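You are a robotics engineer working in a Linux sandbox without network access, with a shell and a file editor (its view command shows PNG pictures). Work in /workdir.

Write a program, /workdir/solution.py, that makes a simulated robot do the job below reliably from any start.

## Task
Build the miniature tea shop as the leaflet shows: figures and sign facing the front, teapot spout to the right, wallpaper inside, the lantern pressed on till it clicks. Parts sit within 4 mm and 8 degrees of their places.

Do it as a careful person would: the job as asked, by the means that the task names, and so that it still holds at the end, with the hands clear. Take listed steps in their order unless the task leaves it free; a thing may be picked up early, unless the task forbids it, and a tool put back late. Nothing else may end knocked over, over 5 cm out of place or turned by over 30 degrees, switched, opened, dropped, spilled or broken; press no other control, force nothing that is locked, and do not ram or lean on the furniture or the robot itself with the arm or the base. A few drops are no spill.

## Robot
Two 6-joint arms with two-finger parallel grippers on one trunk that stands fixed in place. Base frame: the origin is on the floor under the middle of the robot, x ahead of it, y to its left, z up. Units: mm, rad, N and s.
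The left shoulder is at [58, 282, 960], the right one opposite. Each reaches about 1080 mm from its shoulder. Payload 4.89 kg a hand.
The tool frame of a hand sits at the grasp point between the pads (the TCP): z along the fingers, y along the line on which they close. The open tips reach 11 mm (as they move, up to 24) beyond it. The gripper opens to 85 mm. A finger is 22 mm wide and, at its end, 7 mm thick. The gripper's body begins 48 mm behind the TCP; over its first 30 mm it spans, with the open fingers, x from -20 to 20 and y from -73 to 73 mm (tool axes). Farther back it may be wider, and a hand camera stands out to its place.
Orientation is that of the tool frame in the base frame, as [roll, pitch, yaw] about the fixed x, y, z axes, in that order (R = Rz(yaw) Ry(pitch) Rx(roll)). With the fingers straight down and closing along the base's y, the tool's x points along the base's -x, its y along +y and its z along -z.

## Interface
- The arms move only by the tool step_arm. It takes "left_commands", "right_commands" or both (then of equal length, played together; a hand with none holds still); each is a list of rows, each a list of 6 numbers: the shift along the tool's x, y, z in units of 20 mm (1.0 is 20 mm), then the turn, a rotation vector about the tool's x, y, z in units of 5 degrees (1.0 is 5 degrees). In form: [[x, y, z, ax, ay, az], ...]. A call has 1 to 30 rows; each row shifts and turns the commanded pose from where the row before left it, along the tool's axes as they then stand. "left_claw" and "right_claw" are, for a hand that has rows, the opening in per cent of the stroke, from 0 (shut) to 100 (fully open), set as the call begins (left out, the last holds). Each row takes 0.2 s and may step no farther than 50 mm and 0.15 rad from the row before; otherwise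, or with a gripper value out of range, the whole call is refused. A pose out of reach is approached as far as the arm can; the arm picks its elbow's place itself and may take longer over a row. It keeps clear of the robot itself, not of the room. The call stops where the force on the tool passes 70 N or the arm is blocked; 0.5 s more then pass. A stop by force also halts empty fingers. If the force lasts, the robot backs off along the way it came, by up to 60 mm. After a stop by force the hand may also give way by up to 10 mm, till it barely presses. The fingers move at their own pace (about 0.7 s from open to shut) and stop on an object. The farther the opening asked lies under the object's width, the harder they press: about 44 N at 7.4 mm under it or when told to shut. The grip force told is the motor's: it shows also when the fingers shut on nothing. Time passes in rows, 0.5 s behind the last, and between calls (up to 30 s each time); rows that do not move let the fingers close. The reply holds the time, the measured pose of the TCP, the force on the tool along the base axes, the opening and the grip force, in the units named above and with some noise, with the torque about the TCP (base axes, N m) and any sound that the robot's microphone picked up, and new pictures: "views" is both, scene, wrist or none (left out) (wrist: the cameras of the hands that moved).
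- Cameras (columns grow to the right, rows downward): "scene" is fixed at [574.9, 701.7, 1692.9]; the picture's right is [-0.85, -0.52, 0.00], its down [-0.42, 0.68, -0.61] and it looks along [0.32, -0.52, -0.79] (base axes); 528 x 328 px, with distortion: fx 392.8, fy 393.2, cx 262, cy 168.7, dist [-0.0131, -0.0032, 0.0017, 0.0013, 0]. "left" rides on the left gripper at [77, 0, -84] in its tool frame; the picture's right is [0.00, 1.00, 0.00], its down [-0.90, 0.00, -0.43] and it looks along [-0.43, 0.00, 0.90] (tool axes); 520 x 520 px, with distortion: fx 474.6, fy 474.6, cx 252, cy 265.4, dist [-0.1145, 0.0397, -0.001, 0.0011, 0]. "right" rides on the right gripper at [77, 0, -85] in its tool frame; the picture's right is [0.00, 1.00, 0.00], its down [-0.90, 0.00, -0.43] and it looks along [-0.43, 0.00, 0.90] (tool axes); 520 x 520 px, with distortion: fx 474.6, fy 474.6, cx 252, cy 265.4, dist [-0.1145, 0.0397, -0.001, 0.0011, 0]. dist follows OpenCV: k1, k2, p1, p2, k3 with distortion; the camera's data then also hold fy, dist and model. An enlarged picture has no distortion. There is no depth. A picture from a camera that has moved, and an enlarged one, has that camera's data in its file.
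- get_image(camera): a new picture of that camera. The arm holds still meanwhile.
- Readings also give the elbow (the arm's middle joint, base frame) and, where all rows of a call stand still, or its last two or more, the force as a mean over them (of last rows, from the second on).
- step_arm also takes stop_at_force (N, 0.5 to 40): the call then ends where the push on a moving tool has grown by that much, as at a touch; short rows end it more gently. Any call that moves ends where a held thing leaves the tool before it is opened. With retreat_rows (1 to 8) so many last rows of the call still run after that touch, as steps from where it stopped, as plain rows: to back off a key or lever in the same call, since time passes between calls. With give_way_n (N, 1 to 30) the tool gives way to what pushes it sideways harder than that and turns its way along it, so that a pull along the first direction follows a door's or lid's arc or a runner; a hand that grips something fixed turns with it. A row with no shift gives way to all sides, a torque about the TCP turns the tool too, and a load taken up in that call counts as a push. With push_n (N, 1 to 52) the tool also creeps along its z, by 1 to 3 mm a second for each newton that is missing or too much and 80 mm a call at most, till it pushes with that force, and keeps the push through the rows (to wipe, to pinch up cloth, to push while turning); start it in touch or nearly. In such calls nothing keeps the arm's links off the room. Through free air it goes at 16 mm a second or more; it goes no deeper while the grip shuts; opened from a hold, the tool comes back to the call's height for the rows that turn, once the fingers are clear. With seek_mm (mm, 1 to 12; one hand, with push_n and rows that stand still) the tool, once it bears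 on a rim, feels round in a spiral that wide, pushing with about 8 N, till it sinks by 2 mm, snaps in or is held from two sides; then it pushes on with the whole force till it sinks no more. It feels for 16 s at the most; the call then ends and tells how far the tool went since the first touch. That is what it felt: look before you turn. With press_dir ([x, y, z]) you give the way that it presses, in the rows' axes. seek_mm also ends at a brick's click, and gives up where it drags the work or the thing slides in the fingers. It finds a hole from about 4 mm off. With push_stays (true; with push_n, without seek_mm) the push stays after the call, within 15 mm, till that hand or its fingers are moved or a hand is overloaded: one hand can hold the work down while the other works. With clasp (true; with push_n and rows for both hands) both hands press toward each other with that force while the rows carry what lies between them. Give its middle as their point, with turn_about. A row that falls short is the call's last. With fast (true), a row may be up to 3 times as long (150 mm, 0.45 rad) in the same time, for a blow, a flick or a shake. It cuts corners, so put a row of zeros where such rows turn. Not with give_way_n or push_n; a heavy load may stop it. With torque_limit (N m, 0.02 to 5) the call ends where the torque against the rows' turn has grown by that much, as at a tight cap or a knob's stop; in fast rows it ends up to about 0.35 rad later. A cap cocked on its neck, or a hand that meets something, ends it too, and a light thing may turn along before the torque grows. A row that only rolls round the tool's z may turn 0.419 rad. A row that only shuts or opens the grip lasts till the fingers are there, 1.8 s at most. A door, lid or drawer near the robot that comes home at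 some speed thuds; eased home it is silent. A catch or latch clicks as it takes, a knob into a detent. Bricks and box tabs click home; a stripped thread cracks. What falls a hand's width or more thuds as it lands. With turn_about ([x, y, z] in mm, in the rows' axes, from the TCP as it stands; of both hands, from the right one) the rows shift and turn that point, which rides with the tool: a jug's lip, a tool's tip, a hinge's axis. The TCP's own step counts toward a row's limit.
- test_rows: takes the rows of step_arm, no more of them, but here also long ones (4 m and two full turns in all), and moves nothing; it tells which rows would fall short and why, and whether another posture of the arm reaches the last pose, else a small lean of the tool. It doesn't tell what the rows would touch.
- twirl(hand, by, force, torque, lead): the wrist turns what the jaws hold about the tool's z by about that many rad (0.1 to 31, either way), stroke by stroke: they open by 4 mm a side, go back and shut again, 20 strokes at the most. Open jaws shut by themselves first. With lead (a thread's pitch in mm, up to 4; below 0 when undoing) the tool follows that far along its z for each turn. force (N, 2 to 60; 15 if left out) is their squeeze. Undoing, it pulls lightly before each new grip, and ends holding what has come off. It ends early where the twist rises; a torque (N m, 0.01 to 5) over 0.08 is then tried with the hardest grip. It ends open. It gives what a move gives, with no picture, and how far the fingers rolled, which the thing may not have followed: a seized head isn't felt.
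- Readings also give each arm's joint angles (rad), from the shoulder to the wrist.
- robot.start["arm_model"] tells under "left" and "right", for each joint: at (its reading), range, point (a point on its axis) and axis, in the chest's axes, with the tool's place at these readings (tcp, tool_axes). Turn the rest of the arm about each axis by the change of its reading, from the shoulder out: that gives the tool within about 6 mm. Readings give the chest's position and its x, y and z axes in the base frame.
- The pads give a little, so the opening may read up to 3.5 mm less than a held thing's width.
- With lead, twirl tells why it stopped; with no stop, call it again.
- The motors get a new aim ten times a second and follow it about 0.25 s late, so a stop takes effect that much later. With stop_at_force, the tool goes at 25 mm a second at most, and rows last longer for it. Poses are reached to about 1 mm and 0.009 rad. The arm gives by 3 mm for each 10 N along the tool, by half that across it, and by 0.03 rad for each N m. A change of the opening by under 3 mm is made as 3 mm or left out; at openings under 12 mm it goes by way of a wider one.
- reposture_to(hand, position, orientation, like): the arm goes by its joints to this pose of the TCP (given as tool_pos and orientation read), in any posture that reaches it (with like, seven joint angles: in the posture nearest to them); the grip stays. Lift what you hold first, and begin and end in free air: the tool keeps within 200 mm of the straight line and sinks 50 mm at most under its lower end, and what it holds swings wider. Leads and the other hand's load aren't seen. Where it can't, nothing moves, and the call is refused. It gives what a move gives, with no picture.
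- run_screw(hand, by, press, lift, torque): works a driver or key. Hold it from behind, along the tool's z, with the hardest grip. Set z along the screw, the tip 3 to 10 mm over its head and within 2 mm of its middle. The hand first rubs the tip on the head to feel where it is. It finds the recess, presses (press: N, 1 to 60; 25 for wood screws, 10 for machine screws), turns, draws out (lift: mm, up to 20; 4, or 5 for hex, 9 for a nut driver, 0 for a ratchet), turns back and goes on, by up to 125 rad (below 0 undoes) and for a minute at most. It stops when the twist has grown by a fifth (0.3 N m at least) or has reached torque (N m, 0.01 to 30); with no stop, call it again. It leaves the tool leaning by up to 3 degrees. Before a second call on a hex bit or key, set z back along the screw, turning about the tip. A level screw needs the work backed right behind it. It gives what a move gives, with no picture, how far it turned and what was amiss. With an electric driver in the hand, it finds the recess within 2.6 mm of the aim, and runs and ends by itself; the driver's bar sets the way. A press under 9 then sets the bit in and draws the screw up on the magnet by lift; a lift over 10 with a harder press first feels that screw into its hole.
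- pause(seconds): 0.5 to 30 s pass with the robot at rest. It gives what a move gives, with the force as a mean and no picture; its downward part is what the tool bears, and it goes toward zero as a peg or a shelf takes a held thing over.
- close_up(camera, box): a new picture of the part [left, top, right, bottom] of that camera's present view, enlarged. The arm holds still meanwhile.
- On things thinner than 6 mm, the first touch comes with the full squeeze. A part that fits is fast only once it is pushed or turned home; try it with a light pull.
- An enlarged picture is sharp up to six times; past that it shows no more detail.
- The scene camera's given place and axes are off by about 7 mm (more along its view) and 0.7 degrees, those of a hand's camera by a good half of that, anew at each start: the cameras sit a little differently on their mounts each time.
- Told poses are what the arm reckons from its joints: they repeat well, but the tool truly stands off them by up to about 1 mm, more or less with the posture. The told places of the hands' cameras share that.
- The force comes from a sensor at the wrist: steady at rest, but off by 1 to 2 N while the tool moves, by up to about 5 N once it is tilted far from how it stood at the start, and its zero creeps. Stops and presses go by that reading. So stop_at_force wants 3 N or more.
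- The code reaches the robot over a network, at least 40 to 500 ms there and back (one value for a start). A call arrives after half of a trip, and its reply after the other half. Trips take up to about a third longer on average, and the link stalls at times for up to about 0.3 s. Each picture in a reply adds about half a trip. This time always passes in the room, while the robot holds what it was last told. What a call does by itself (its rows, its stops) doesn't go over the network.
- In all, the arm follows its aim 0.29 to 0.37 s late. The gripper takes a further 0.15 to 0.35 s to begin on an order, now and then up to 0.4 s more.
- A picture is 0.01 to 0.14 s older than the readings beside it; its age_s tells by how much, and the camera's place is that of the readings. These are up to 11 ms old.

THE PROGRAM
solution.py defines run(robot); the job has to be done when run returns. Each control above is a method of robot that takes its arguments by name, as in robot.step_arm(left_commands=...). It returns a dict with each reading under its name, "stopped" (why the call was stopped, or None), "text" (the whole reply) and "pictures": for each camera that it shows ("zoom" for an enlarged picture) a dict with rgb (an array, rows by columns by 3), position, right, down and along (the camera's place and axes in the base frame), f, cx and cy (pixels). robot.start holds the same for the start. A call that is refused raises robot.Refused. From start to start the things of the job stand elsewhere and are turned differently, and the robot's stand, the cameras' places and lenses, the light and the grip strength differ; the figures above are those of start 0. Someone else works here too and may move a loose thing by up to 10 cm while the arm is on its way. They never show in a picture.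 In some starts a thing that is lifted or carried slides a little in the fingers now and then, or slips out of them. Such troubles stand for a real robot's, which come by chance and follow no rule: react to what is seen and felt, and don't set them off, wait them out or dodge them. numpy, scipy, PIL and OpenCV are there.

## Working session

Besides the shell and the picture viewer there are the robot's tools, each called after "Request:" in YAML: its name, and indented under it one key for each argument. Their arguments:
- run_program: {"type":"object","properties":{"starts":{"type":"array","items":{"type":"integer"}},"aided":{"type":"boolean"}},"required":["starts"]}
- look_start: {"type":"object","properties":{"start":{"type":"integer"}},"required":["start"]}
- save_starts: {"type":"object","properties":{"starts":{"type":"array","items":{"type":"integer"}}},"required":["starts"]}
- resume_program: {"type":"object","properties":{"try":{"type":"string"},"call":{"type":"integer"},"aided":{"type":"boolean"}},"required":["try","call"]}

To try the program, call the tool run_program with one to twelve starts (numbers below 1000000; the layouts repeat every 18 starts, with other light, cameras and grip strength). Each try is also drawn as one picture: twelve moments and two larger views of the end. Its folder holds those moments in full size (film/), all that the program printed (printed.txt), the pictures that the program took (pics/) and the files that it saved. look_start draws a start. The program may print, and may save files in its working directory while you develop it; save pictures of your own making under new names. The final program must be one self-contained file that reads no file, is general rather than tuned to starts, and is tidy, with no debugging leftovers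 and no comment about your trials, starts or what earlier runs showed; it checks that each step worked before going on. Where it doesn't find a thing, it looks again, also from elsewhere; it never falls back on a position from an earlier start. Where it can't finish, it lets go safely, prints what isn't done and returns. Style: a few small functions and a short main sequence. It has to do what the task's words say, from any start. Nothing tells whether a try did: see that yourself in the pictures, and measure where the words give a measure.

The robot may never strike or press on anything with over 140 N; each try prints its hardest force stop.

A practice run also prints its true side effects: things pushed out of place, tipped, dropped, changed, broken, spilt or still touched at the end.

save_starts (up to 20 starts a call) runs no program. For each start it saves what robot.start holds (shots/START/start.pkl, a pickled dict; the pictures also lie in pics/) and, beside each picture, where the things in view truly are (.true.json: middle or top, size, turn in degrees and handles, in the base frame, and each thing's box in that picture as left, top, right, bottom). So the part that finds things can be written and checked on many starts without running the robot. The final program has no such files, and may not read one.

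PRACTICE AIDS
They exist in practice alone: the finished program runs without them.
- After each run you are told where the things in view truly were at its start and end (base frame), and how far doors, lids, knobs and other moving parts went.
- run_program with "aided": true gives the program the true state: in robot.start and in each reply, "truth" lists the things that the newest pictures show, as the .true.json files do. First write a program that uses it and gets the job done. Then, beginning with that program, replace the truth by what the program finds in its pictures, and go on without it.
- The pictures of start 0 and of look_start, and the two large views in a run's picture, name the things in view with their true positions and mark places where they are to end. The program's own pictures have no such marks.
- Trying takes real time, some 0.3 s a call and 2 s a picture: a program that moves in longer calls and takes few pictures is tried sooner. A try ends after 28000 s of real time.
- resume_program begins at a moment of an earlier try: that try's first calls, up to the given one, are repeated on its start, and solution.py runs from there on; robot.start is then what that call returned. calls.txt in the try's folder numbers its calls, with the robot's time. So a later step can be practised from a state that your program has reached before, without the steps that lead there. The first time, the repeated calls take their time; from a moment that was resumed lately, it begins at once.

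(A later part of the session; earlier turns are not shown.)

```bash
cd /workdir; cat src/00_head.py src/25_search.py src/27_hunt.py
```

```text
"""Builds the miniature tea shop in the leaflet's order.

Every thing is a small model of coloured convex pieces, fitted to the edges in the hand cameras' pictures.
A planner picks the hand and the grip for each part from the arms' reach and the room around the fingers.
Units are mm and degrees; a place is a 4 x 4 matrix; a thing's front is its -y side.
"""
from contextlib import suppress
from dataclasses import dataclass, replace
from functools import lru_cache
from itertools import permutations, product

import cv2
import numpy as np
from scipy.ndimage import gaussian_filter1d
from scipy.optimize import least_squares
from scipy.spatial import ConvexHull
from scipy.spatial.transform import Rotation

TABLE = 740.0
BATCH = 50  # how many poses are judged at a time


class Trouble(Exception):
    """A step did not work."""


class Blocked(Trouble):
    """An arm stopped short without touching anything, as it does when the other arm is in its way."""


# ---------------------------------------------------------------- geometry

def place(x=0.0, y=0.0, z=0.0, yaw=0.0, pitch=0.0, roll=0.0):
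    (ca, cb, cc), (sa, sb, sc) = (f(np.radians([yaw, pitch, roll])) for f in (np.cos, np.sin))
    return np.array([[ca * cb, ca * sb * sc - sa * cc, ca * sb * cc + sa * sc, x],
                     [sa * cb, sa * sb * sc + ca * cc, sa * sb * cc - ca * sc, y],
                     [-sb, cb * sc, cb * cc, z], [0, 0, 0, 1]])


def twist(six):
    """The place given by a shift and a rotation vector."""
    matrix = np.eye(4)
    matrix[:3, :3] = Rotation.from_rotvec(six[3:], degrees=True).as_matrix()
    matrix[:3, 3] = six[:3]
    return matrix


def untwist(matrix):
    return np.r_[matrix[:3, 3], Rotation.from_matrix(matrix[:3, :3]).as_rotvec(degrees=True)]


def inv(matrix):
    return np.linalg.inv(matrix)


def apply(matrix, points):
    return np.asarray(points) @ matrix[:3, :3].T + matrix[:3, 3]


def raised(matrix, height):
    return place(z=height) @ matrix


def backed(tool, height):
    """A tool's place drawn back as steeply as it can go along its pads."""
    return place(*height * ((0, 0, 1) - tool[2, 1] * tool[:3, 1])) @ tool


def yaw_of(matrix):
    return np.degrees(np.arctan2(matrix[1, 0], matrix[0, 0]))


def upright(matrix, z):
    return place(*matrix[:2, 3], z, yaw_of(matrix))


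def lean_of(matrix):
    return np.degrees(np.arccos(np.clip(matrix[2, 2], -1, 1)))


def wrap(angle, period=360):
    return (angle + period / 2) % period - period / 2


def batches(poses):
    return np.array_split(poses, len(poses) // BATCH + 1)


def colour_share(sights, pieces, at):
    """The share of a model's visible pixels that have about the expected colour."""
    agreement = [np.zeros(1)]
    for view, others in sights:
        own = outlines(view, pieces, at)
        labels, tones = paint(own + others)
        mine = (labels >= 0) & (labels < len(own)) & view.shown
        expected = tones[labels[mine]]
        play = 0.12 + 0.4 * np.linalg.norm(expected - TONES['table'], axis=1)
        agreement.append(np.exp(-((view.raw_tones[mine] - view.eye.cast - expected) ** 2).sum(1) / play ** 2))
    return np.concatenate(agreement).mean()


@dataclass
class Fit:
    """Where a model fits, how well (0 to 1), and on how many edge points."""
    at: np.ndarray
    merit: float
    count: int


def fit_upright(sights, thing, at, play=10.0):
    """Fits a thing that may have been shifted and turned, but neither raised nor tilted."""
    turn = 0 if SYMMETRY[thing.kind] == 0 else 1.5 * play
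    at, share, count = fit(sights, thing.pieces, at, (play, play, 0, 0, 0, turn), upright(at, at[2, 3]))
    colours = 0.5 if thing.fallen else colour_share(sights, thing.pieces, at)  # they differ with the light on a face
    return Fit(at, share * colours * min(count / 25, 1), count)


def table_map(sights, colours, height):
    """The table from above at this height: positive where the colours show, negative where the table does."""
    grid = np.array([[CELL, 0, AREA[0][0]], [0, CELL, AREA[1][0]], [0, 0, TABLE + height], [0, 0, 1]])
    size = tuple(int((high - low) / CELL) for low, high in AREA)
    total = 0
    for view, others in sights:
        tones = view.raw_tones - view.eye.cast
        width = np.clip(0.6 * np.linalg.norm(TONES[colours[0]] - TONES['table']), 0.1, 0.3)
        likeness = [np.exp(-((tones - TONES[name]) ** 2).sum(2) / width ** 2) for name in ('table', *colours)]
        clear = cv2.erode((view.shown & (paint(others)[0] < 0)).astype(np.float32), np.ones((15, 15)))
        lens = np.array([[view.f, 0, SIDE / 2], [0, view.f, SIDE / 2], [0, 0, 1]])
        total += cv2.warpPerspective(np.dstack([(np.max(likeness[1:], 0) - likeness[0]) * clear, clear]),
                                     lens @ inv(view.camera)[:3] @ grid, size,
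                                     flags=cv2.INTER_LINEAR | cv2.WARP_INVERSE_MAP)
    return total[..., 0] / np.maximum(total[..., 1], 1)


def candidates(sights, kind, count):
    """The likeliest places of a kind of thing, by the colour and the outline of its top."""
    colours, height, *half = TOPS[kind]
    evidence = table_map(sights, colours, height)
    rim = 6 + half[0] / 15
    span = int((np.hypot(half[0], half[-1]) + rim) / CELL) + 2
    x, y = np.meshgrid(*[np.arange(-span, span + 1) * CELL] * 2)
    yaws, scores = np.arange(0, 180, 250 / half[0]) if len(half) == 2 else [0], []
    for yaw in yaws:
        c, s = np.cos(np.radians(yaw)), np.sin(np.radians(yaw))
        outside = (np.maximum(abs(c * x + s * y) - half[0], abs(c * y - s * x) - half[1]) if len(half) == 2
                   else np.hypot(x, y) - half[0])
        inner, outer = outside < 0, (outside >= 0) & (outside < rim)
        scores.append(cv2.filter2D(evidence, -1, inner / inner.sum() - 0.7 * outer / outer.sum(),
                                   borderType=cv2.BORDER_CONSTANT))
    best, which, places = np.max(scores, 0), np.argmax(scores, 0), []
    for _ in range(count):
        row, column = np.unravel_index(best.argmax(), best.shape)
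        places.append(place(AREA[0][0] + column * CELL, AREA[1][0] + row * CELL, TABLE - FOOT.get(kind, 0),
                            yaws[which[row, column]]))
        cv2.circle(best, (int(column), int(row)), int(max(half[-1] / 2, 25) / CELL), -9, -1)
    return places


def best_of(fits):
    return max(fits, key=lambda found: found.merit * found.count)


def shelves_first(sights, at):
    """The dresser's place, turned if need be so that its front is the side with the many-coloured cups."""
    vote = 0
    for (view, others), side in product(sights, (1, -1)):
        spots = apply(at, list(product(range(-20, 21, 2), [-12 * side], range(30, 67, 2))))
        own, pixels, toward = outlines(view, MODELS['dresser'], at), view.pixels(spots), view.camera[:3, 3] - spots[0]
        shown = np.isin(paint(own + others)[0][pixels], range(len(own))) & view.shown[pixels]
        facing = -side * at[:3, 1] @ toward / np.linalg.norm(toward)
        if facing > 0.15 and shown.mean() > 0.4:
            hues = view.raw_tones[pixels][shown, :2]
            odd = np.mean(np.linalg.norm(hues - np.median(hues, 0), axis=1) > 0.2)
            vote += side * facing * shown.mean() * np.sign(odd - 0.05)
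    return at @ place(yaw=180 * (vote < 0))


def fit_any_way_round(sights, thing, *places):
    """The best fit at these places, over the ways in which the thing may be turned."""
    if thing.kind == 'dresser':
        found = best_of(fit_upright(sights, thing, at @ place(shift)) for at, shift in product(places, (0, -12, 12)))
        return fit_upright(sights, thing, shelves_first(sights, found.at))
    oblong = len(TOPS[thing.kind]) == 4
    turns = [0] if SYMMETRY[thing.kind] < 360 else range(0, 360, 180 if oblong else 30)
    back = 60 if thing.kind == 'full rack' else 0  # a full rack is spotted by its long wall
    return best_of(fit_upright(sights, thing, at @ place(yaw=turn) @ place(shift, -back))
                   for at, turn, shift in product(places, turns, (0, -12, 12) if oblong else (0,)))


def detect(views, sought, known):
    """Seeks things on the table among the known ones, and gives each that it finds its place."""
    sights, fits, kinds = sights_of(views, known), [], [thing.kind for thing in sought]
    for kind in sorted(set(kinds)):
        for at in candidates(sights, kind, 2 + kinds.count(kind)):
            fits.append((kind, fit_any_way_round(sights, Thing(kind), at)))
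    for kind, found in sorted(fits, key=lambda entry: -entry[1].merit):
        taken = any(np.linalg.norm((thing.at - found.at)[:2, 3]) < 20 for thing in known + sought if thing.known)
        waiting = [thing for thing in sought if thing.kind == kind and not thing.known]
        if found.merit > CONVINCING and waiting and not taken:
            waiting[0].at = found.at


def spot_floor(views):
    """The floor's place in the one view that shows it best, since the views may still disagree; or None."""
    found = best_of(fit_any_way_round([sight], Thing('floor'), *candidates([sight], 'floor', 2))
                    for sight in sights_of(views, []))
    return found.at if found.merit > CONVINCING else None


def learn_cast(eye, views):
    """The table fills most of these views, and its colour is known."""
    eye.cast = np.median(np.vstack([view.raw_tones[view.shown][::7] for view in views]), 0) - TONES['table']


def learn_mount(eye, views, floor, offsets=(0,)):
    """Finds how the camera sits from views of the chequered floor, which may show off by the offsets.

    Returns the floor's place.
    """
    pieces, matched = MODELS['floor'], []
    starts = [floor @ place(x, y) for x, y in product(offsets, repeat=2)]
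    for view in views:
        sights = sights_of([view], [])
        at, share, _ = max((fit(sights, pieces, start, (8, 8, 5, 1, 1, 2)) for start in starts), key=lambda f: f[2])
        if share > 0.6:
            matched.append((view, match_edges(view, pieces, at, sights[0][1], 2)))
    if len(matched) < 3:
        raise Trouble('the floor does not show well enough to check the camera')

    def errors(values):
        at = floor @ place(*values[6:8], 0, values[8])
        return np.concatenate([misses(view, m, at, view.told @ twist(values[:6])) for view, m in matched]
                              + [values[:6] / (1, 1, 1, 0.2, 0.2, 0.2)])

    values = least_squares(errors, least_squares(errors, np.zeros(9)).x, loss='soft_l1', f_scale=0.4).x
    eye.mount = twist(values[:6])
    return floor @ place(*values[6:8], 0, values[8])


# ---------------------------------------------------------------- finding what has fallen

@lru_cache(None)
def skin(kind, count):
    """Points spread over a model's surface, their normals, the names of their colours, and the area of each."""
    hulls = [(piece.colour, ConvexHull(piece.points)) for piece in MODELS[kind] if not piece.normal]
    corners = np.vstack([hull.points[hull.simplices] for _, hull in hulls])
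    areas = np.cumsum(np.linalg.norm(np.cross(*(corners[:, 1:] - corners[:, :1]).transpose(1, 0, 2)), axis=1))
    chosen = np.searchsorted(areas, (np.arange(count) + 0.5) * areas[-1] / count)
    points = np.einsum('nk,nkc->nc', np.random.default_rng(0).dirichlet((1, 1, 1), count), corners[chosen])
    normals = np.vstack([hull.equations[:, :3] for _, hull in hulls])[chosen]
    colours = np.array([colour for colour, hull in hulls for _ in hull.simplices], object)[chosen]
    for piece in (piece for piece in MODELS[kind] if piece.normal):
        inside = (points > piece.points.min(0) - 0.6) & (points < piece.points.max(0) + 0.6)
        colours[inside.all(1) & (normals @ piece.normal > 0.9)] = piece.colour
    return points, normals, colours, areas[-1] / count / 2


def novelty(view, known, colours, area):
    """For each colour a picture: positive where it shows unexpectedly, negative where bare ground shows."""
    def likeness(tones, hue, shade):
        return np.exp(-(((smooth - tones) / (hue, hue, shade)) ** 2).sum(2))

    smooth = cv2.medianBlur(view.raw_tones, 5)
    labels, tones = paint(scenery(view, known))
    ground = paint(outlines(view, patch('table', (600, 1060), area[1] + (-50, 50), (TABLE,), None), place()))[0] >= 0
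    wanted, expected = view.shown & (ground | (labels >= 0)), tones[labels]
    for same in [wanted & (expected[..., 2] == value) for value in np.unique(expected[wanted, 2])]:
        expected[same] = np.median(smooth[same], 0)
    odd = cv2.morphologyEx(1 - likeness(expected, 0.045, 0.5), cv2.MORPH_OPEN, np.ones((5, 5)))
    bare = paint(scenery(view, [thing for thing in known if thing.kind not in FOOT]))[0] < 0
    return wanted * np.array([odd * likeness(TONES[colour] + view.eye.cast, 0.25, 0.5) * (0.4 + 0.6 * bare)
                              - 1.5 * (1 - odd) * bare for colour in colours])


def likely_places(views, kind, known, area):
    """Places in an area, turned any way, at which a kind of thing would explain what is new in the views."""
    random, middle, terrain = np.random.default_rng(0), middle_of(kind), Terrain(known)
    points, normals, colours, _ = skin(kind, 130)
    names, layer = np.unique(colours, return_inverse=True)
    maps, points = [novelty(view, known, names, area) for view in views], points - middle

    def scores(turns, centres):
        spots, facing = (np.float32(v @ turns.as_matrix().transpose(0, 2, 1)) for v in (points, normals))
        centres[:, 2] = np.maximum(centres[:, 2], TABLE - spots[..., 2].min(1))
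        spots += centres[:, None]
        total = -((terrain.heights(spots)[0] - spots[..., 2]) / 12).clip(0, 1).sum(1)
        for view, evidence in zip(views, maps):
            toward = view.camera[:3, 3] - centres
            weights = (facing @ np.float32(toward / np.linalg.norm(toward, axis=1)[:, None])[..., None])[..., 0]
            total += (evidence[(layer, *view.pixels(spots))] * weights.clip(0)).sum(1)
        return total

    turns = Rotation.random(30000, random)
    centres = random.uniform(*np.vstack([area, (TABLE, TABLE + 160)]).T, (400000, 3))
    shown = sum(evidence.max(0)[view.pixels(centres)] for view, evidence in zip(views, maps))
    centres = centres[np.argsort(-shown)[np.geomspace(100, len(centres), len(turns)).astype(int) - 100]]
    best = np.argsort(-scores(turns, centres))
    for spread in np.geomspace(25, 1.5, 14):
        top = np.abs(turns[best].as_matrix()[:, 2]).argmax(1)
        best = np.concatenate([best[top == axis][:int(6 + 4 * spread)] for axis in range(3)])
        changes = random.normal(0, spread, (len(best), 40, 6)) * random.uniform(0.2, 1, (len(best), 40, 1))
        changes[:, 0] = 0
        parents, changes = np.repeat(best, 40), changes.reshape(-1, 6)
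        turns = Rotation.from_rotvec(1.5 * changes[:, 3:], degrees=True) * turns[parents]
        centres = centres[parents] + changes[:, :3]
        merits = scores(turns, centres).reshape(-1, 40)
        best = (merits.argmax(1) + 40 * np.arange(len(merits)))[np.argsort(-merits.max(1))]
    return [twist(np.r_[centres[i], turns[i].as_rotvec(degrees=True)]) @ place(*-middle) for i in best]


def fit_fallen(views, kind, known, area, *guesses):
    """The best fit in an area, or at a guess, for a thing that may lie or lean in any way."""
    def fit_freely(at, play):
        turn = 0 if SYMMETRY[kind] == 0 else play
        at, share, count = fit(sights, posed(kind, at), at, (play,) * 5 + (turn,), at @ middle)
        spots = apply(at, skin(kind, 130)[0])
        buried = np.mean(terrain.heights(spots)[0] - spots[:, 2] > 3)
        return Fit(at, 0.5 * share * min(count / 25, 1) * np.clip(1.7 - 2 * buried, 0, 1), count)

    sights, terrain, middle, starts = sights_of(views, known), Terrain(known), place(*middle_of(kind)), []
    for at in (*guesses, *likely_places(views, kind, known, area)):
        for flip in (place(), place(yaw=180), place(pitch=180), place(roll=180)):
            start = at @ middle @ flip
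            if len(starts) < 40 and all(np.linalg.norm(untwist(inv(other) @ start)) > 10 for other in starts):
                starts.append(start)
    best = best_of(fit_freely(start @ inv(middle), 8) for start in starts)
    rolls = [place(roll=roll) for roll in range(0, 360, 45)]
    for nudge in rolls + [twist(six) for six in np.random.default_rng(0).normal(0, 3, (16, 6))]:
        best = best_of([best, fit_freely(best.at @ middle @ nudge @ inv(middle), 4)])
    return best
```

```bash
cd /workdir; sed -n 1,400p src/50_shop.py
```

```text
# ---------------------------------------------------------------- the job

@dataclass(eq=False)
class Step:
    """A part and its seat on the floor or the awning.

    engage is how far it slides on; rise, how high it comes in; berth, how far in front of the seat it comes down.
    """
    kind: str
    seat: np.ndarray
    engage: float = 9.0
    rise: float = HOVER
    berth: float = 0.0
    on: str = 'floor'


FURNISHINGS = [
    Step('urn', place(80, 54)), Step('cat', place(0, 52)), Step('dresser', place(-78, 55)),
    Step('counter', place(0, 6)), Step('cake', place(38, 6, 31)), Step('teapot', place(-38, 6, 31)),
    Step('stool', place(-108, -60)), Step('table', place(-62, -60)), Step('stool', place(-16, -60)),
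    Step('frog', place(-108, -60, 18)), Step('rabbit', place(-16, -60, 18)),
    Step('plant pot', place(52, -64)), Step('lamp post', place(112, -64)),
    Step('bush', place(52, -64, 31)), Step('lantern', place(112, -64, 67))]
WALLS = [Step('long wall', place(0, 82, -14), 14, 100), Step('short wall', place(-126, 42, -14, 90), 14, 100, 20),
         Step('short wall', place(126, 42, -14, -90), 14, 100, 20)]
AWNING, SIGN = Step('awning', place(0, 42, 112), 10, 40), Step('sign', place(0, 0, -2), 12, 40, on='awning')
STEPS = FURNISHINGS + WALLS + [AWNING, SIGN]
SURVEY = {'right': ((860, -390, 540, 155, -25), (860, -130, 540, 175, -25), (950, -200, 480, 10, 12)),
          'left': ((860, 450, 540, -150, -25), (860, 170, 540, -170, -25), (960, 380, 520, 0, 20))}
TRIES = 8
PROBES = (0, 0, 1.5, -1.5, 0, 3, -3)  # where a seat is tried, across the thing
DROPS = (0, 5, 10, 15)  # how far a thing may have slid down between the pads
ROLLING = ('cat', 'frog', 'rabbit', 'teapot')  # what has a front and may roll between the pads


@dataclass
class Load:
    """A thing in a hand: its place in the tool's frame, and where a free fit to the hand's picture puts it."""
    thing: Thing
    held: np.ndarray
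    seen: np.ndarray


class Workshop:
    def __init__(self, robot):
        self.right, self.left = self.arms = Arm(robot, 'right'), Arm(robot, 'left')
        self.floor, self.rack = Thing('floor'), Thing('rack')
        self.things = ([self.floor, self.rack] + [Thing(step.kind) for step in FURNISHINGS + [AWNING]]
                       + [Thing(kind, place(x, y, -RACK_SLOT), self.rack) for kind, x, y in RACKED])
        self.fitted, self.table = {}, None

    def others(self, *but):
        return [thing for thing in self.things if thing.known and thing not in but]

    def loose(self, *kinds):
        """The parts that are not yet in the shop, of these kinds or of all."""
        parts = [thing for thing in self.things[2:] if thing not in self.fitted.values()]
        return [thing for thing in parts if thing.kind in kinds or not kinds]

    def support(self, step):
        return next(thing for thing in self.things if thing.kind == step.on)

    # ---- moving about

    def travel(self, arm, goal, load=None, opening=None):
        """Goes up, across everything on the table, and down."""
        points, carried = hand_points(round(arm.opening if opening is None else opening)), load and load.thing
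        if load:
            points = np.vstack([points, apply(load.held, cage(carried.kind))])
        level = max(arm.aim[2, 3], goal[2, 3])
        ends = [raised(pose, level - pose[2, 3]) for pose in (arm.aim, goal)]
        dip = Terrain(self.others(carried), wary=True).depths(arm.path(ends, 8), points, arm)[-1].max()
        up, over = (raised(pose, max(0, dip + (25 if load else 15))) for pose in ends)
        end = over if load else goal
        stopped = arm.follow(arm.path([arm.aim, up, up, over, over, end], 35), opening=opening)
        if not stopped and arm.distance(end) < 100 and arm.distance(goal) > 5:
            stopped = arm.go(goal, step=10, stop_at_force=7)
        if stopped:
            raise Trouble(f'the {arm.name} hand was stopped on its way ({stopped})')
        if arm.distance(goal) > 10:
            raise Blocked(f'the {arm.name} hand did not get through')

    def park(self, arm):
        pose = hand_pose(480, 540 * arm.side, 1080, 0, 0)
        if arm.distance(pose) > 20:
            self.travel(arm, pose)

    def partner(self, arm):
        return self.left if arm is self.right else self.right

    def nearest_arm(self, point):
        return min(self.arms, key=lambda arm: np.linalg.norm(arm.base - point[:2]))

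    # ---- looking

    def sights(self, views, thing):
        return sights_of(views, self.others(thing))

    def views_of(self, arm, target, distance, yaws, count, tilt=0, aside=False):
        """Up to count pictures of a point, with the hand near the first of the yaws that the arm can manage.

        With aside the other hand stays over the point, and this one has to keep its tilt.
        """
        if not aside:
            self.park(self.partner(arm))
        terrain = Terrain(self.others())
        tilts = sorted(TILTS + (50, 58), key=lambda other: abs(other - tilt))[:3 if aside else None]
        poses = [viewpoint(arm, target, distance, near([yaw * arm.side], 20), tilts, terrain) for yaw in yaws]
        views = []
        for pose in sorted([pose for pose in poses if pose is not None][:count], key=lambda p: arm.coordinates(p)[3]):
            with suppress(Blocked):
                self.travel(arm, pose, opening=STROKE)
                views.append(arm.look())
        if aside:
            self.park(arm)
        return views

    def overview(self, arm):
        self.park(self.partner(arm))
        views = []
        for x, y, distance, yaw, tilt in SURVEY[arm.name]:
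            self.travel(arm, hand_pose(x, y, TABLE, yaw, tilt) @ place(*-(CAMERA + distance * SIGHT)), opening=STROKE)
            views.append(arm.look())
        learn_cast(arm.eye, views[:2])
        return views

    def seek(self, things, views):
        """Finds those of the things whose places are not known, from closer by if the views do not show them."""
        for spot in [None] * 2 + [(x, y, TABLE) for y in (-380, -130, 120, 400) for x in (730, 950)]:
            missing = [thing for thing in things if not thing.known and not thing.base]
            if spot and missing:
                views = self.views_of(self.nearest_arm(spot), spot, 380, (0, -150, -60, 60), 2)
            full = Thing('full rack')
            if self.rack in missing and len(self.loose(*SUNK)) == len(RACKED):
                missing[missing.index(self.rack)] = full
            detect(views, missing, self.others())
            self.rack.local = full.local if full.known else self.rack.local
        missing = [thing.kind for thing in things if not thing.known]
        if missing:
            raise Trouble(f'not found: {", ".join(missing)}')

    def survey(self):
        """Finds the floor, checks both cameras on it, and then finds all else."""
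        views = self.overview(self.right) + self.overview(self.left)
        self.floor.local = spot_floor(views)
        self.seek([self.floor], views)
        for arm in (self.left, self.right):
            far = self.views_of(arm, self.floor.at[:3, 3], 330, (20, -70, -165, 90, -115), 3)
            self.floor.at = learn_mount(arm.eye, far, self.floor.at, (-15, -5, 5, 15))
            close = self.views_of(arm, self.floor.at[:3, 3], 190, (0, -90, -170, 80, -45, -130), 4)
            self.floor.at = learn_mount(arm.eye, far + close, self.floor.at)
            views += far
        self.seek(self.things, views)
        for thing in self.loose(*SUNK):
            thing.at = fit_any_way_round(self.sights(views, thing), thing, thing.at).at
        self.table = outline_of(*map(footprint, self.things))
        for arm in self.arms:
            arm.swing = max(arm.swing, (self.table[:, 1] * arm.side).max() + 225)

    def take_stock(self):
        """Looks the table over and finds whatever is no longer where it was."""
        views = self.overview(self.right) + self.overview(self.left)
        if self.floor.known:  # its chequer fits in more than one place
            places = [self.floor.at] + candidates(sights_of(views, []), 'floor', 3)
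            found = fit_any_way_round(self.sights(views, self.floor), self.floor, *places)
            self.floor.local = found.at if found.merit > PLAUSIBLE else None
        for thing in [self.rack] + self.loose():
            if thing.fallen:
                thing.lose(thing.at)
            elif thing.known and thing.base is self.rack:
                self.find_lean(thing, views)
            elif thing.known and not thing.base and not self.refit(thing, views):
                thing.lose()
        self.seek([self.floor, self.rack], views)
        dropped = [thing for thing in self.loose() if thing.clue is not None]
        for thing in dropped:
            self.hunt(thing)
        detect(views, [thing for thing in self.loose() if not thing.known and thing not in dropped], self.others())
        for thing in self.loose():
            if not thing.known:
                guesses = candidates(self.sights(views, thing), thing.kind, 2)
                thing.lose(fit_fallen(views, thing.kind, self.others(), self.area, *guesses).at)
                self.hunt(thing)
        self.seek(self.things, views)

    def find_lean(self, thing, views):
        """A knock or a jolt may leave a thing leaning in its slot of the rack."""
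        leans = [thing.at] + [upright(thing.at, thing.at[2, 3]) @ place(roll=roll) for roll in (-6, 0, 6)]
        thing.at = best_of(fit_upright(self.sights(views, thing), thing, at, 0.1) for at in leans).at

    def check_shop(self):
        """Makes sure that the fitted parts still sit; one that does so vouches for those under it."""
        middle, knocked = apply(self.floor.at, (0, 0, 40)), []
        sound = [thing for thing in self.loose('awning') if thing.base]
        views = self.views_of(self.nearest_arm(middle), middle, 380, (0, -120, 120, -180, -60, 60), 4)
        views = self.anchored(views, self.floor, self.floor.at, self.others(self.floor))
        if len(views) < 2:
            raise Trouble('the shop does not show well enough to check it')
        for step, thing in sorted(self.fitted.items(), key=lambda entry: -entry[1].at[2, 3]):
            freedom = (3, 3, 0, 0, 0, 4 * (SYMMETRY[thing.kind] > 0))
            at, share, _ = fit(self.sights(views, thing), thing.pieces, thing.at, freedom)
            if share > 0.22 and sits(thing.kind, at, thing.at, 4, 8):
                sound.append(thing)
            elif not any(distance_to(footprint(a), b.middle) < 0 for other in sound
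                         for a, b in permutations([other, thing])):
                knocked.append(self.fitted.pop(step))
        for thing in knocked:
            thing.lose(thing.at)
        if knocked:
            raise Trouble(f'out of place: {", ".join(thing.kind for thing in knocked)}')

    def review(self):
        """Finds everything anew, sets right what has fallen or been moved, and checks what has been built."""
        self.fitted = {step: thing for step, thing in self.fitted.items() if thing.base}
        self.take_stock()
        self.stand_up()
        if self.loose():
            self.fetch_floor()
        if self.fitted:
            self.check_shop()

    @property
    def area(self):
        return np.c_[self.table.min(0) - 40, self.table.max(0) + 40]

    def homes(self, kind):
        """The places in the shop and in the rack that are made for a kind of thing."""
        seats = [(self.support(step), step.seat) for step in STEPS if step.kind == kind]
        seats += [(self.rack, place(x, y, -RACK_SLOT)) for racked, x, y in RACKED if racked == kind]
        return [base.at @ seat for base, seat in seats if base.known]

    def hunt(self, thing):
        """Looks round its clue for a thing that may have fallen over, first widely and then from close by."""
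        at, views = thing.clue, []
        thing.lose()
        for distance, scope, top, least in ((360, 160, 70, PLAUSIBLE), (viewing_distance(thing.kind), 60, 170, TRACED)):
            spot = apply(at, middle_of(thing.kind)).clip(*np.vstack([self.area, (TABLE, TABLE + top)]).T)
            views += self.views_of(self.nearest_arm(spot), spot, distance, (0, -120, 120, -180, -60, 60), 4)
            area = np.add.outer(spot[:2], (-scope, scope)).clip(self.area[:, :1], self.area[:, 1:])
            found = views and fit_fallen(views, thing.kind, self.others(), area, at, *self.homes(thing.kind))
            if not found or found.merit < least:
                return
            at = found.at
        thing.at = at
        self.lodge(thing)

    def lodge(self, thing):
        """Notes whether a thing that was found stands on the table, in the rack or at the level of its seat."""
        at, thin = thing.at, thing.kind in SUNK
        levels = [(self.support(step), step.seat[2, 3], 3 if thin else 8) for step in STEPS if step.kind == thing.kind]
        for base, level, lean in levels + [(self.rack, -RACK_SLOT, 25)] * thin + [(None, TABLE, 8)]:
            if base and not (base.known and distance_to(footprint(base), at[:2, 3]) < 0):
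                continue
            local = inv(base.at) @ at if base else at
            if lean_of(local) < lean and abs(local[2, 3] - level) < 3:
                askew = base is self.rack and lean_of(local) > 2
                thing.local, thing.base = local if askew else upright(local, level), base

    def refit(self, thing, views):
        """Corrects a thing's place by the views. Tells whether it is there."""
        found = fit_upright(self.sights(views, thing), thing, thing.at, 4)
        if found.merit > PLAUSIBLE:
            thing.at = found.at
        return found.merit > PLAUSIBLE

    def study(self, thing):
        """Looks at a thing from several sides to tell just where it is and which way it faces."""
        middle, distance = apply(thing.at, corners_of(thing.kind).mean(0)), viewing_distance(thing.kind)
        tilt = 20 if thing.kind == 'dresser' else 0  # its shelves do not show from above
        views = self.views_of(self.nearest_arm(middle), middle, distance, (0, -120, 120, -180, -60, 60), 3, tilt)
        if thing.base and views:
            self.refit(thing.base, views)
            views = self.anchored(views, thing.base, thing.base.at, self.others(thing.base))
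        sights = self.sights(views, thing)
        found = views and fit_any_way_round(sights, thing, thing.at)
        if not found or found.merit < PLAUSIBLE:
            thing.lose(thing.at if thing.base else None)
            raise Trouble(f'the {thing.kind} is not where it should be')
        thing.at = fit(sights, thing.pieces, found.at, (2, 2, 3, 0.7, 2, 2))[0] if thing.base else found.at
        for part in self.loose():
            if part.base is thing is self.rack:
                self.find_lean(part, views)
                self.refit(part, views)

    def orient(self, thing):
        """Makes sure which way a part faces, where that matters."""
        if SYMMETRY[thing.kind] and thing.base is not self.rack:
            self.study(thing)

    def locate(self, view, support, others):
        """The place at which the floor, the rack or the awning shows in a view, or None."""
        at, share, _ = fit(sights_of([view], others), support.pieces, support.at, (3, 3, 1, 0.15, 0.15, 1))
        return at if share > 0.45 else None

    def anchored(self, views, support, at, others):
        """Those views that show the support, with their cameras shifted so that it shows at the given place."""
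        result = []
        for view in views:
            shown = self.locate(view, support, others)
            if shown is not None:
                view.told = at @ inv(shown) @ view.told
                result.append(view)
        return result

    # ---- taking and putting

    def seize(self, thing, plan):
        """Closes the fingers on a thing where it stands."""
        arm, planned = plan.arm, thing.at
        self.park(self.partner(arm))
        self.travel(arm, plan.away(planned @ plan.grip, HOVER), opening=plan.width + 12)
        there = self.refit(thing, [arm.look()]) and np.linalg.norm((thing.at - planned)[:2, 3]) < 6
        if thing.fallen and not there:  # it may lie hidden from here
            thing.at = planned
        elif not there:
            if thing.base:
                thing.lose(thing.at)
            raise Trouble(f'the {thing.kind} is not where it was')
        pose = thing.at @ plan.grip
        arm.go(plan.away(pose, 35))
        if arm.go(pose, step=5, stop_at_force=6):
            thing.lose(thing.at)
            raise Trouble(f'something is in the way to the {thing.kind}')
        arm.settle(pose)
        arm.grip(0)
        if not holds(plan):
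            thing.lose(thing.at)
            self.let_go(plan)
            raise Trouble(f'the fingers did not close on the {thing.kind}')

    def in_hand(self, views, tool, thing, held, drops=DROPS):
        """Fits a thing that may have slid between the pads. Returns its place in the tool's frame."""
        sights = sights_of(views, self.others(thing), behind=True)
        pieces, pivot = posed(thing.kind, tool @ held), upright(tool, tool[2, 3])
        freedom, fits = (3, 0.4, 3, 0.15, 3, 4 if thing.kind in ROLLING else 0.25), []
        for drop, way in product(drops, {(0, 0, -1), tuple(tool[:3, 2].round(1))}):
            at, share, _ = fit(sights, pieces, place(*np.multiply(drop, way)) @ tool @ held, freedom, pivot)
            fits.append((share * colour_share(sights, pieces, at) - 0.08 * (drop > 0), at))
        return inv(tool) @ max(fits, key=lambda entry: entry[0])[1]

    def take(self, thing, plan):
        """Lifts a seized thing, and notes how it sits in the fingers."""
        arm, view = plan.arm, plan.arm.look()
        squared = twist(untwist(inv(arm.tool) @ thing.at @ plan.grip) * (1, 0, 1, 0, 1, 0)) @ inv(plan.grip)
        sights = sights_of([view], self.others(thing), behind=True)
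        freedom = np.array([1.5, 1.5, 0, 0, 0, 4 * (SYMMETRY[thing.kind] > 0)]) * (not thing.fallen)
        held = inv(arm.tool) @ fit(sights, thing.pieces, arm.tool @ squared, freedom)[0]
        load = Load(thing, held, self.in_hand([view], arm.tool, thing, held, (0,)))
        if arm.lift(16, step=4) or arm.lift(HOVER - 16, step=15) or not holds(plan):
            raise Trouble(f'the {thing.kind} slipped out of the fingers')
        return load

    def inspect(self, arm, load, support, from_aside):
        """Checks on the load, which may have slid, and on what it is to stand on. Returns the latter's place."""
        view, thing = arm.look(), load.thing
        carried = Thing(thing.kind, arm.tool @ load.held)
        around = self.others(support, thing) + [carried]
        at = self.locate(view, support, around)
        if at is None and support is self.rack:  # the load may hide its few edges
            at = support.at
        if at is None:
            raise Trouble(f'the {support.kind} is not where it was')
        support.at = upright(at, support.at[2, 3])
        if thing.kind not in SUNK or arm.opening > 12:  # else the hand's own camera sees it only edge-on
            seen = self.in_hand([view], arm.tool, thing, load.seen)
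            if not sits(thing.kind, seen, load.seen, 1.8, 3):
                load.held, load.seen = seen @ inv(load.seen) @ load.held, seen
        if from_aside or thing.kind in SUNK:
            other, middle = self.partner(arm), apply(carried.at, corners_of(thing.kind).mean(0) / 2)
            yaws = sorted((-45, -10, -80), key=lambda yaw: -abs(wrap(yaw * other.side - yaw_of(arm.tool), 180)))
            views = self.anchored(self.views_of(other, middle, 400, yaws, 2, 35, aside=True), support, at, around)
            load.held = self.in_hand(views, arm.tool, thing, load.held) if views else load.held
        return at

    def lower(self, arm, load, goal, engage):
        """Slides the load onto its seat, feeling for it if need be. Tells whether it got there."""
        pose = goal @ inv(load.held)
        if not arm.go(raised(pose, engage + 3), step=10, stop_at_force=7):
            arm.settle(raised(pose, engage + 3), apply(load.held, foot_of(load.thing.kind)))
            arm.go(raised(pose, -12), step=1.5, stop_at_force=6)
        if engage and arm.tool[2, 3] - pose[2, 3] > 3:
            arm.press(10, seek_mm=4)
        return arm.tool[2, 3] - pose[2, 3] < (4.5 if engage else 20)

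    def let_go(self, plan):
        arm = plan.arm
        arm.grip(plan.width + 8)
        arm.go(plan.away(arm.aim, 20), step=7)
        arm.go(plan.away(arm.aim, HOVER - 20))

    def deliver(self, load, plan, goal, support=None, engage=0.0, berth=0.0):
        """Brings the load to the goal, which lies on the table or on a support."""
        arm, seat = plan.arm, support and inv(support.at) @ goal
        hover = support.at @ place(y=-berth) @ seat if support else goal
        self.travel(arm, raised(hover @ inv(load.held), engage + 24), load)
        for again, shift in enumerate(PROBES):
            if support:
                goal = self.inspect(arm, load, support, again) @ place(*shift * seat[:3, 1] * (1, 1, 0)) @ seat
            arrived = holds(plan) and self.lower(arm, load, goal, engage)
            if not holds(plan):
```

```bash
cd /workdir; sed -n 400,790p src/50_shop.py
```

```text
            if not holds(plan):
                raise Trouble(f'the {load.thing.kind} slipped out of the fingers')
            if arrived:
                return
            arm.lift((goal @ inv(load.held) - arm.aim)[2, 3] + engage + 25, step=4)
        raise Trouble(f'the {load.thing.kind} does not go into its place')

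    def put_back(self, load, plan):
        """Returns a load to where it was taken from; failing that, sets it down under the hand."""
        thing, arm = load.thing, plan.arm
        try:
            self.deliver(load, plan, thing.at, thing.base, RACK_SLOT if thing.base else 0)
        except Trouble:
            if still_holds(plan):
                arm.lift(-3 * HOVER, step=5, stop_at_force=5)
        thing.lose(arm.tool @ load.held)
        self.let_go(plan)

    def trace(self, thing, arm):
        """Finds out just how a thing lies that the arm has left."""
        with suppress(Blocked):
            self.travel(arm, raised(arm.aim, 100))
        thing.lose(thing.at)
        self.hunt(thing)
        if not thing.known:
            raise Trouble(f'the {thing.kind} is not where it was put')

    def confirm(self, thing, arm):
        """Makes sure that a thing stands where it was put: at a glance if it is round, else from several sides."""
        meant = thing.local
        if lean_of(meant) > 45 or thing.base is self.rack:
            return self.trace(thing, arm)
        if SYMMETRY[thing.kind] or not (self.refit(thing, [arm.look()]) and sits(thing.kind, thing.local, meant)):
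            thing.local = meant
            self.study(thing)
        if thing.base:
            if not sits(thing.kind, thing.local, meant):
                thing.lose(thing.at)
                raise Trouble(f'the {thing.kind} does not sit right')
            thing.local = meant

    def carry(self, thing, plan, step=None):
        """Moves a thing by a plan, to a spot on the table or into a step's seat."""
        support, load = step and self.support(step), None
        seat = inv(support.at) @ plan.goal if step else plan.goal
        self.seize(thing, plan)
        try:
            load = self.take(thing, plan)
            self.deliver(load, plan, plan.goal, *((support, step.engage, step.berth) if step else ()))
        except Trouble:
            if still_holds(plan) and load:
                self.put_back(load, plan)
            else:
                thing.lose(plan.arm.tool @ inv(plan.grip))
                self.let_go(plan)
            raise
        self.let_go(plan)
        thing.local, thing.base = seat, support
        self.confirm(thing, plan.arm)

    # ---- making room and getting within reach

    def free_places(self, thing, keep_off):
        """Places on the table with room for the thing and the fingers, each with a cost."""
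        taken, places = [footprint(other) for other in self.others(thing)] + list(keep_off), []
        yaws = [yaw_of(thing.at), *range(0, SYMMETRY[thing.kind], 45)]
        shapes = [footprint(Thing(thing.kind, place(yaw=yaw))) for yaw in yaws]
        widened = [[outline_of(shape, margin=margin) for margin in (10, 16, 24, 32)] for shape in shapes]
        radius, low, high = np.linalg.norm(widened[0][-1], axis=1).max(), self.table.min(0), self.table.max(0)
        for spot in np.float32(list(product(np.arange(low[0], high[0], 15), np.arange(low[1], high[1], 15)))):
            gaps = [distance_to(other, spot) for other in taken]
            if distance_to(self.table, spot) > -12 or min(gaps) < 25:
                continue
            around = [other for other, gap in zip(taken, gaps) if gap < radius]
            for yaw, shape, wider in zip(yaws, shapes, widened):
                room = sum(not any(overlap(outline + spot, other) for other in around) for outline in wider)
                if room and max(distance_to(self.table, spot + corner / 2) for corner in shape[::len(shape) // 4]) < 5:
                    cost = np.linalg.norm(spot - thing.at[:2, 3]) / 300 + 0.1 * (yaw != yaws[0]) - 0.4 * room
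                    places.append((cost, place(*spot, TABLE, yaw)))
        return places

    def leads_on(self, thing, terrain):
        """Whether a thing can be taken from its place to its seat in one grip."""
        step = next(step for step in STEPS if step.kind == thing.kind and step not in self.fitted)
        plan = best_plan(self.arms, thing, self.support(step).at @ step.seat, terrain, terrain, step.rise)
        return plan and plan.cost < ROUGH

    def relay_plan(self, thing, step=None, keep_off=()):
        """A plan that puts a thing on a free spot; with a step, one from where it can be taken to its seat."""
        before, after = Terrain(self.others()), Terrain(self.others(thing))
        seat, arms = step and self.support(step).at @ step.seat, [self.nearest_arm(thing.at[:2, 3])]
        if step:
            arms.append(min(self.arms, key=lambda arm: reach_cost(arm, thing.kind, seat)))

        def handiness(entry):
            return entry[0] + max(0, max(np.linalg.norm(arm.base - entry[1][:2, 3]) for arm in arms) - 860) / 40

        for _, goal in sorted(self.free_places(thing, keep_off), key=handiness)[:400:3]:
            plan = best_plan(self.arms, thing, goal, before, after)
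            if plan and (not step or self.leads_on(Thing(thing.kind, plan.goal), after)):
                return plan
        raise Trouble(f'there is no way to move the {thing.kind}')

    def rests(self, thing, terrain):
        """Groups of places where a fallen thing could be put down, the upright first; and if they are in the rack."""
        kind, taken = thing.kind, [footprint(other) for other in self.others(thing)]

        def unhandiness(spot):
            room = min(90, 70 - distance_to(self.table, spot), *(distance_to(other, spot) for other in taken))
            arm = self.nearest_arm(self.rack.at[:2, 3] if kind in SLOTS else spot)
            return (max(0, np.linalg.norm(arm.base - spot) - 760) / 50 + np.linalg.norm(spot - thing.middle[:2]) / 400
                    - room / 25)

        grid = np.array(list(product(*(np.arange(*ends, 25) for ends in AREA))))
        spots = sorted((spot for spot in grid if distance_to(self.table, spot) < -15), key=unhandiness)[:12]
        attitudes = [(place(), range(0, 360, 30))] + list(product(LYING, ([90], [270], [0], [180])))
        for racked, (attitude, yaws) in product((True, False), attitudes):
            if racked and kind in SLOTS and abs(attitude[2, 1]) < 0.5:
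                stands = [self.rack.at @ place(x, y, 0, yaw) for x, y in SLOTS[kind] for yaw in yaws if yaw in ALONG]
            elif not racked and (kind not in SLOTS or lean_of(attitude)):
                stands = [place(*spot, TABLE, yaw) for spot in spots for yaw in yaws]
            else:
                continue
            goals = np.reshape(stands, (-1, 4, 4)) @ resting(kind, attitude)
            yield raised(goals[terrain.depths(goals, cage(kind))[2] < 1], -RACK_SLOT * racked), racked

    def rescue_plan(self, thing):
        """The first of the fewest moves that stand a fallen thing up: a plan, and a step if it goes into the rack."""
        def cheapest(goals, racked):
            step = Step(thing.kind, None, RACK_SLOT, on='rack') if racked else None
            plans = [(turning_plan(options, goals, terrain), cost, first) for options, cost, first in starts]
            return min(((place(8) @ plan.goal, cost + plan.cost - 2 * racked, first or (plan, step))
                        for plan, cost, first in plans if plan), key=lambda route: route[1], default=None)

        terrain, routes = Terrain(self.others(thing)), [(thing.at, 0, None)]
        (stands, racked), *rests = self.rests(thing, terrain)
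        handy = [at for at in stands if racked and self.leads_on(Thing(thing.kind, at), terrain)]
        while any(routes):
            starts = [(pickups(self.arms, Thing(thing.kind, at), terrain), *way) for at, *way in filter(None, routes)]
            done = cheapest(handy, racked) or cheapest(stands, racked)
            if done:
                return done[2]
            routes = [cheapest(*rest) for rest in rests]
            rests = [rest for rest, route in zip(rests, routes) if not route]
        return None

    def stand_up(self):
        """Sets upright what has fallen, beginning with the uppermost thing that the fingers can get at."""
        for _ in range(8):
            fallen = sorted((thing for thing in self.loose() if thing.fallen), key=lambda thing: -thing.middle[2])
            if not fallen:
                return
            for thing in fallen:
                rescue = self.rescue_plan(thing)
                if rescue:
                    self.carry(thing, *rescue)
                    break
            else:
                self.shove(fallen[0])
        raise Trouble('not all that has fallen stays upright')

    def shove(self, thing):
        """Pushes a thing with the shut finger tips to where it can be picked up."""
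        arm, start, shift = shoving_plan(self.arms, thing, self.others(thing))
        self.park(self.partner(arm))
        self.travel(arm, raised(start, 30), opening=0)
        if not arm.go(start, step=5, stop_at_force=5):
            arm.go(shift @ start, step=5, stop_at_force=5)
            thing.at = shift @ thing.at
        self.trace(thing, arm)

    def drawing_plan(self, slab, handles, goal):
        """The handle nearest to the slab's middle that a hand can take, and the plan for that."""
        before, after, move = Terrain(self.others()), Terrain([]), goal @ inv(slab.at)
        for handle in sorted(handles, key=lambda thing: np.linalg.norm((thing.at - slab.at)[:2, 3])):
            plan = best_plan(self.arms, handle, move @ handle.at, before, after, any_way_round=False)
            if plan and plan.cost < ROUGH:
                return handle, plan
        raise Trouble(f'there is no grip to draw the {slab.kind} by')

    def slide(self, slab, handles, goal):
        """Clears the way, then draws the floor or the rack over the table by something fixed in it."""
        if footprint_shift(slab, goal) < 8:
            return
        lane = swept(slab, goal, 10)
        for thing in self.loose():
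            if not thing.base and overlap(footprint(thing), lane):
                self.orient(thing)
                self.carry(thing, self.relay_plan(thing, keep_off=[lane]))
        handle, plan = self.drawing_plan(slab, handles, goal)
        self.seize(handle, plan)
        arm, start = plan.arm, plan.arm.tool
        arm.follow([at @ inv(slab.at) @ arm.aim for at in stages(slab.at, goal, 30)[1:]], stop_at_force=25)
        slab.at = upright(arm.tool @ inv(start) @ slab.at, slab.at[2, 3])
        self.let_go(plan)
        self.study(slab)
        if footprint_shift(slab, goal) > 15:
            raise Trouble(f'the {slab.kind} did not come along')

    def wall_cost(self, rack, floor):
        """How hard it is to bring the remaining walls from the rack to the floor, with those at these places."""
        pairs = zip((step for step in WALLS if step not in self.fitted), self.loose('long wall', 'short wall'))
        return sum(min(60, 3 * reach_cost(self.left, step.kind, rack @ wall.local, floor @ step.seat))
                   for step, wall in pairs if wall.base is self.rack)

    def floor_goal(self):
        """The place for the floor that has the open seats within reach, with the least to be cleared away."""
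        seats = [step.seat for step in FURNISHINGS if step not in self.fitted]
        effort = 1 if self.loose('counter') else 30  # the counter covers the best handle
        loose = [(footprint(thing), 4 if thing.kind == 'awning' else 1) for thing in self.loose() if not thing.base]
        drawn = place(-110) @ self.rack.at
        rack, rack_lane = footprint(self.rack), swept(self.rack, drawn, 5)
        gap = min(6, min(distance_to(a, corner) for a, b in permutations([rack, footprint(self.floor)])
                         for corner in b) - 1)
        best = (np.inf, self.floor.at)
        for x, y, turn in product(range(0, -221, -10), range(-120, 121, 15), (0, -14, 14, -28, 28)):
            moved, stays = Thing('floor', place(x, y) @ self.floor.at @ place(yaw=turn)), x == y == turn == 0
            shape, lane = footprint(moved), swept(self.floor, moved.at, 10)
            if not stays and (overlap(swept(self.floor, moved.at, gap), rack)
                              or lane[:, 0].min() < self.table[:, 0].min() - 10):
                continue
            cost = 3 * overlap(shape, rack_lane) + (not stays) * (
                effort + np.hypot(x, y) / 300 + abs(turn) / 30 + sum(n for other, n in loose if overlap(other, lane)))
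            for seat in seats:
                beyond = np.linalg.norm(self.right.base - (moved.at @ seat)[:2, 3]) - 890
                cost += min(1.5, (max(beyond, 0) / 130) ** 2)
            if cost < best[0]:
                cost += self.wall_cost(drawn, moved.at) + 3 * reach_cost(self.left, 'awning', moved.at @ AWNING.seat)
            if cost < best[0]:
                best = (cost, moved.at)
        return best[1]

    def rack_goal(self):
        """The place for the rack that has the walls within reach."""
        best = (np.inf, self.rack.at)
        for x, y in product(range(0, -171, -10), range(-30, 91, 15)):
            goal, stays = place(x, y) @ self.rack.at, x == y == 0
            if not stays and overlap(swept(self.rack, goal, 5), footprint(self.floor)):
                continue
            blocked = any(overlap(swept(self.rack, goal, 10), footprint(thing)) for thing in self.loose('awning'))
            cost = (not stays) * (1 + np.hypot(x, y) / 300 + 3 * blocked)
            cost += self.wall_cost(goal, self.floor.at)
            if cost < best[0]:
                best = (cost, goal)
        return best[1]

    # ---- the steps

    def fetch_floor(self):
        keyed = [thing for thing in self.fitted.values() if thing.kind in BOXES]
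        self.slide(self.floor, [self.floor] + keyed, self.floor_goal())

    def move_rack(self, goal=None):
        self.slide(self.rack, self.loose('sign'), self.rack_goal() if goal is None else goal)

    def direct_plan(self, thing, step):
        after = Terrain(self.others(thing))
        plan = best_plan(self.arms, thing, self.support(step).at @ step.seat,
                         after if lean_of(thing.at) > 2 else Terrain(self.others()), after, step.rise)
        return plan if plan and plan.cost < ROUGH else None

    def bring_within_reach(self, thing, step):
        if thing.base is not self.rack:
            return self.carry(thing, self.relay_plan(thing, step))
        self.move_rack()
        change_of_slot = not self.direct_plan(thing, step) and self.rescue_plan(thing)
        if change_of_slot:
            self.carry(thing, *change_of_slot)

    def install(self, step):
        thing, support = self.loose(step.kind)[0], self.support(step)
        self.orient(thing)
        if not (thing.base is support and sits(thing.kind, thing.local, step.seat)):
            if not self.direct_plan(thing, step):
                self.bring_within_reach(thing, step)
            plan = self.direct_plan(thing, step)
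            if not plan:
                raise Trouble(f'there is no grip that brings the {thing.kind} to its seat')
            for arm in self.arms:
                arm.heard.clear()
            self.carry(thing, plan, step)
        if step.kind == 'lantern':
            self.press_lantern(thing)
        self.fitted[step] = thing

    def build_up_to(self, last):
        """Does a step, and before it any earlier one that has come undone."""
        for step in STEPS[:STEPS.index(last) + 1]:
            if step not in self.fitted:
                self.install(step)

    def complete(self, last):
        self.build_up_to(last)
        self.check_shop()

    def press_lantern(self, lantern):
        """Presses on the lantern's cap with the shut finger tips, harder and harder, till it clicks."""
        cap = apply(lantern.at, (0, 0, 28))
        poses = np.array([hand_pose(*cap, yaw, tilt) @ place(-9 * np.sign(tilt), 0, -tip_reach(0))
                          for tilt in TILTS for yaw in range(0, 360, 20)])
        costs = [Terrain(self.others()).costs(arm, raised(poses, 4), (0,)) + np.arange(len(poses)) / 30
                 for arm in self.arms]
        side, index = np.unravel_index(np.argmin(costs), np.shape(costs))
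        arm, pose = self.arms[side], poses[index]
        self.park(self.partner(arm))
        self.travel(arm, raised(pose, 30), opening=0)
        arm.go(raised(pose, -3), step=3, stop_at_force=5)
        for force in (15, 25, 35, 45, 52):
            if not self.clicked:
                arm.press(force)
        arm.lift(HOVER, step=10)
        if not self.clicked:
            raise Trouble('the lantern did not click')

    @property
    def clicked(self):
        return any(word in sound for arm in self.arms for sound in arm.heard for word in ('snap', 'click'))

    def withdraw(self):
        """Takes the hands up from the work and aside; one may have to wait for the other."""
        for arm in self.arms:
            if arm.tool[2, 3] < TABLE + 200:
                arm.lift(HOVER, step=15)
        for arm in self.arms * 2:
            with suppress(Trouble):
                self.park(arm)

    def attempt(self, action, *arguments):
        """Does one part of the job; after a mishap it looks the table over and begins that part again."""
        for tries_left in reversed(range(TRIES)):
            try:
                if tries_left < TRIES - 1 and self.table is not None:
                    self.review()
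                return action(*arguments)
            except Trouble as trouble:
                print(f'Mishap: {trouble}.')
                self.withdraw()
                if not tries_left:
                    raise


def holds(plan):
    return plan.width - 4.5 < plan.arm.opening < plan.width + 3


def still_holds(plan):
    plan.arm.send([STILL])
    return holds(plan)


def sits(kind, at, meant, shift=3.0, angle=5.0):
    """Whether a thing's foot is within the shift, and its turn and lean are within the angle, of what is meant."""
    off, foot = inv(meant) @ at, foot_of(kind)
    turn = wrap(yaw_of(off), SYMMETRY[kind]) if SYMMETRY[kind] else 0
    off = off @ place(yaw=turn - yaw_of(off))
    return np.linalg.norm(apply(off, foot) - foot, axis=1).max() < shift and max(abs(turn), lean_of(off)) < angle


def build(shop):
    shop.attempt(shop.survey)
    shop.attempt(shop.fetch_floor)
    for step in FURNISHINGS:
        shop.attempt(shop.build_up_to, step)
    shop.attempt(shop.complete, FURNISHINGS[-1])
    shop.attempt(shop.take_stock)
    rack_home = shop.rack.at
    shop.attempt(shop.move_rack)
    for step in WALLS:
        shop.attempt(shop.build_up_to, step)
    shop.attempt(shop.move_rack, rack_home)
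    shop.attempt(shop.build_up_to, AWNING)
    shop.attempt(shop.complete, SIGN)


def run(robot):
    shop = Workshop(robot)
    try:
        build(shop)
    except Trouble as trouble:
        print(f'Stopped: {trouble}. Not fitted: {", ".join(thing.kind for thing in shop.loose())}.')
    shop.withdraw()
```

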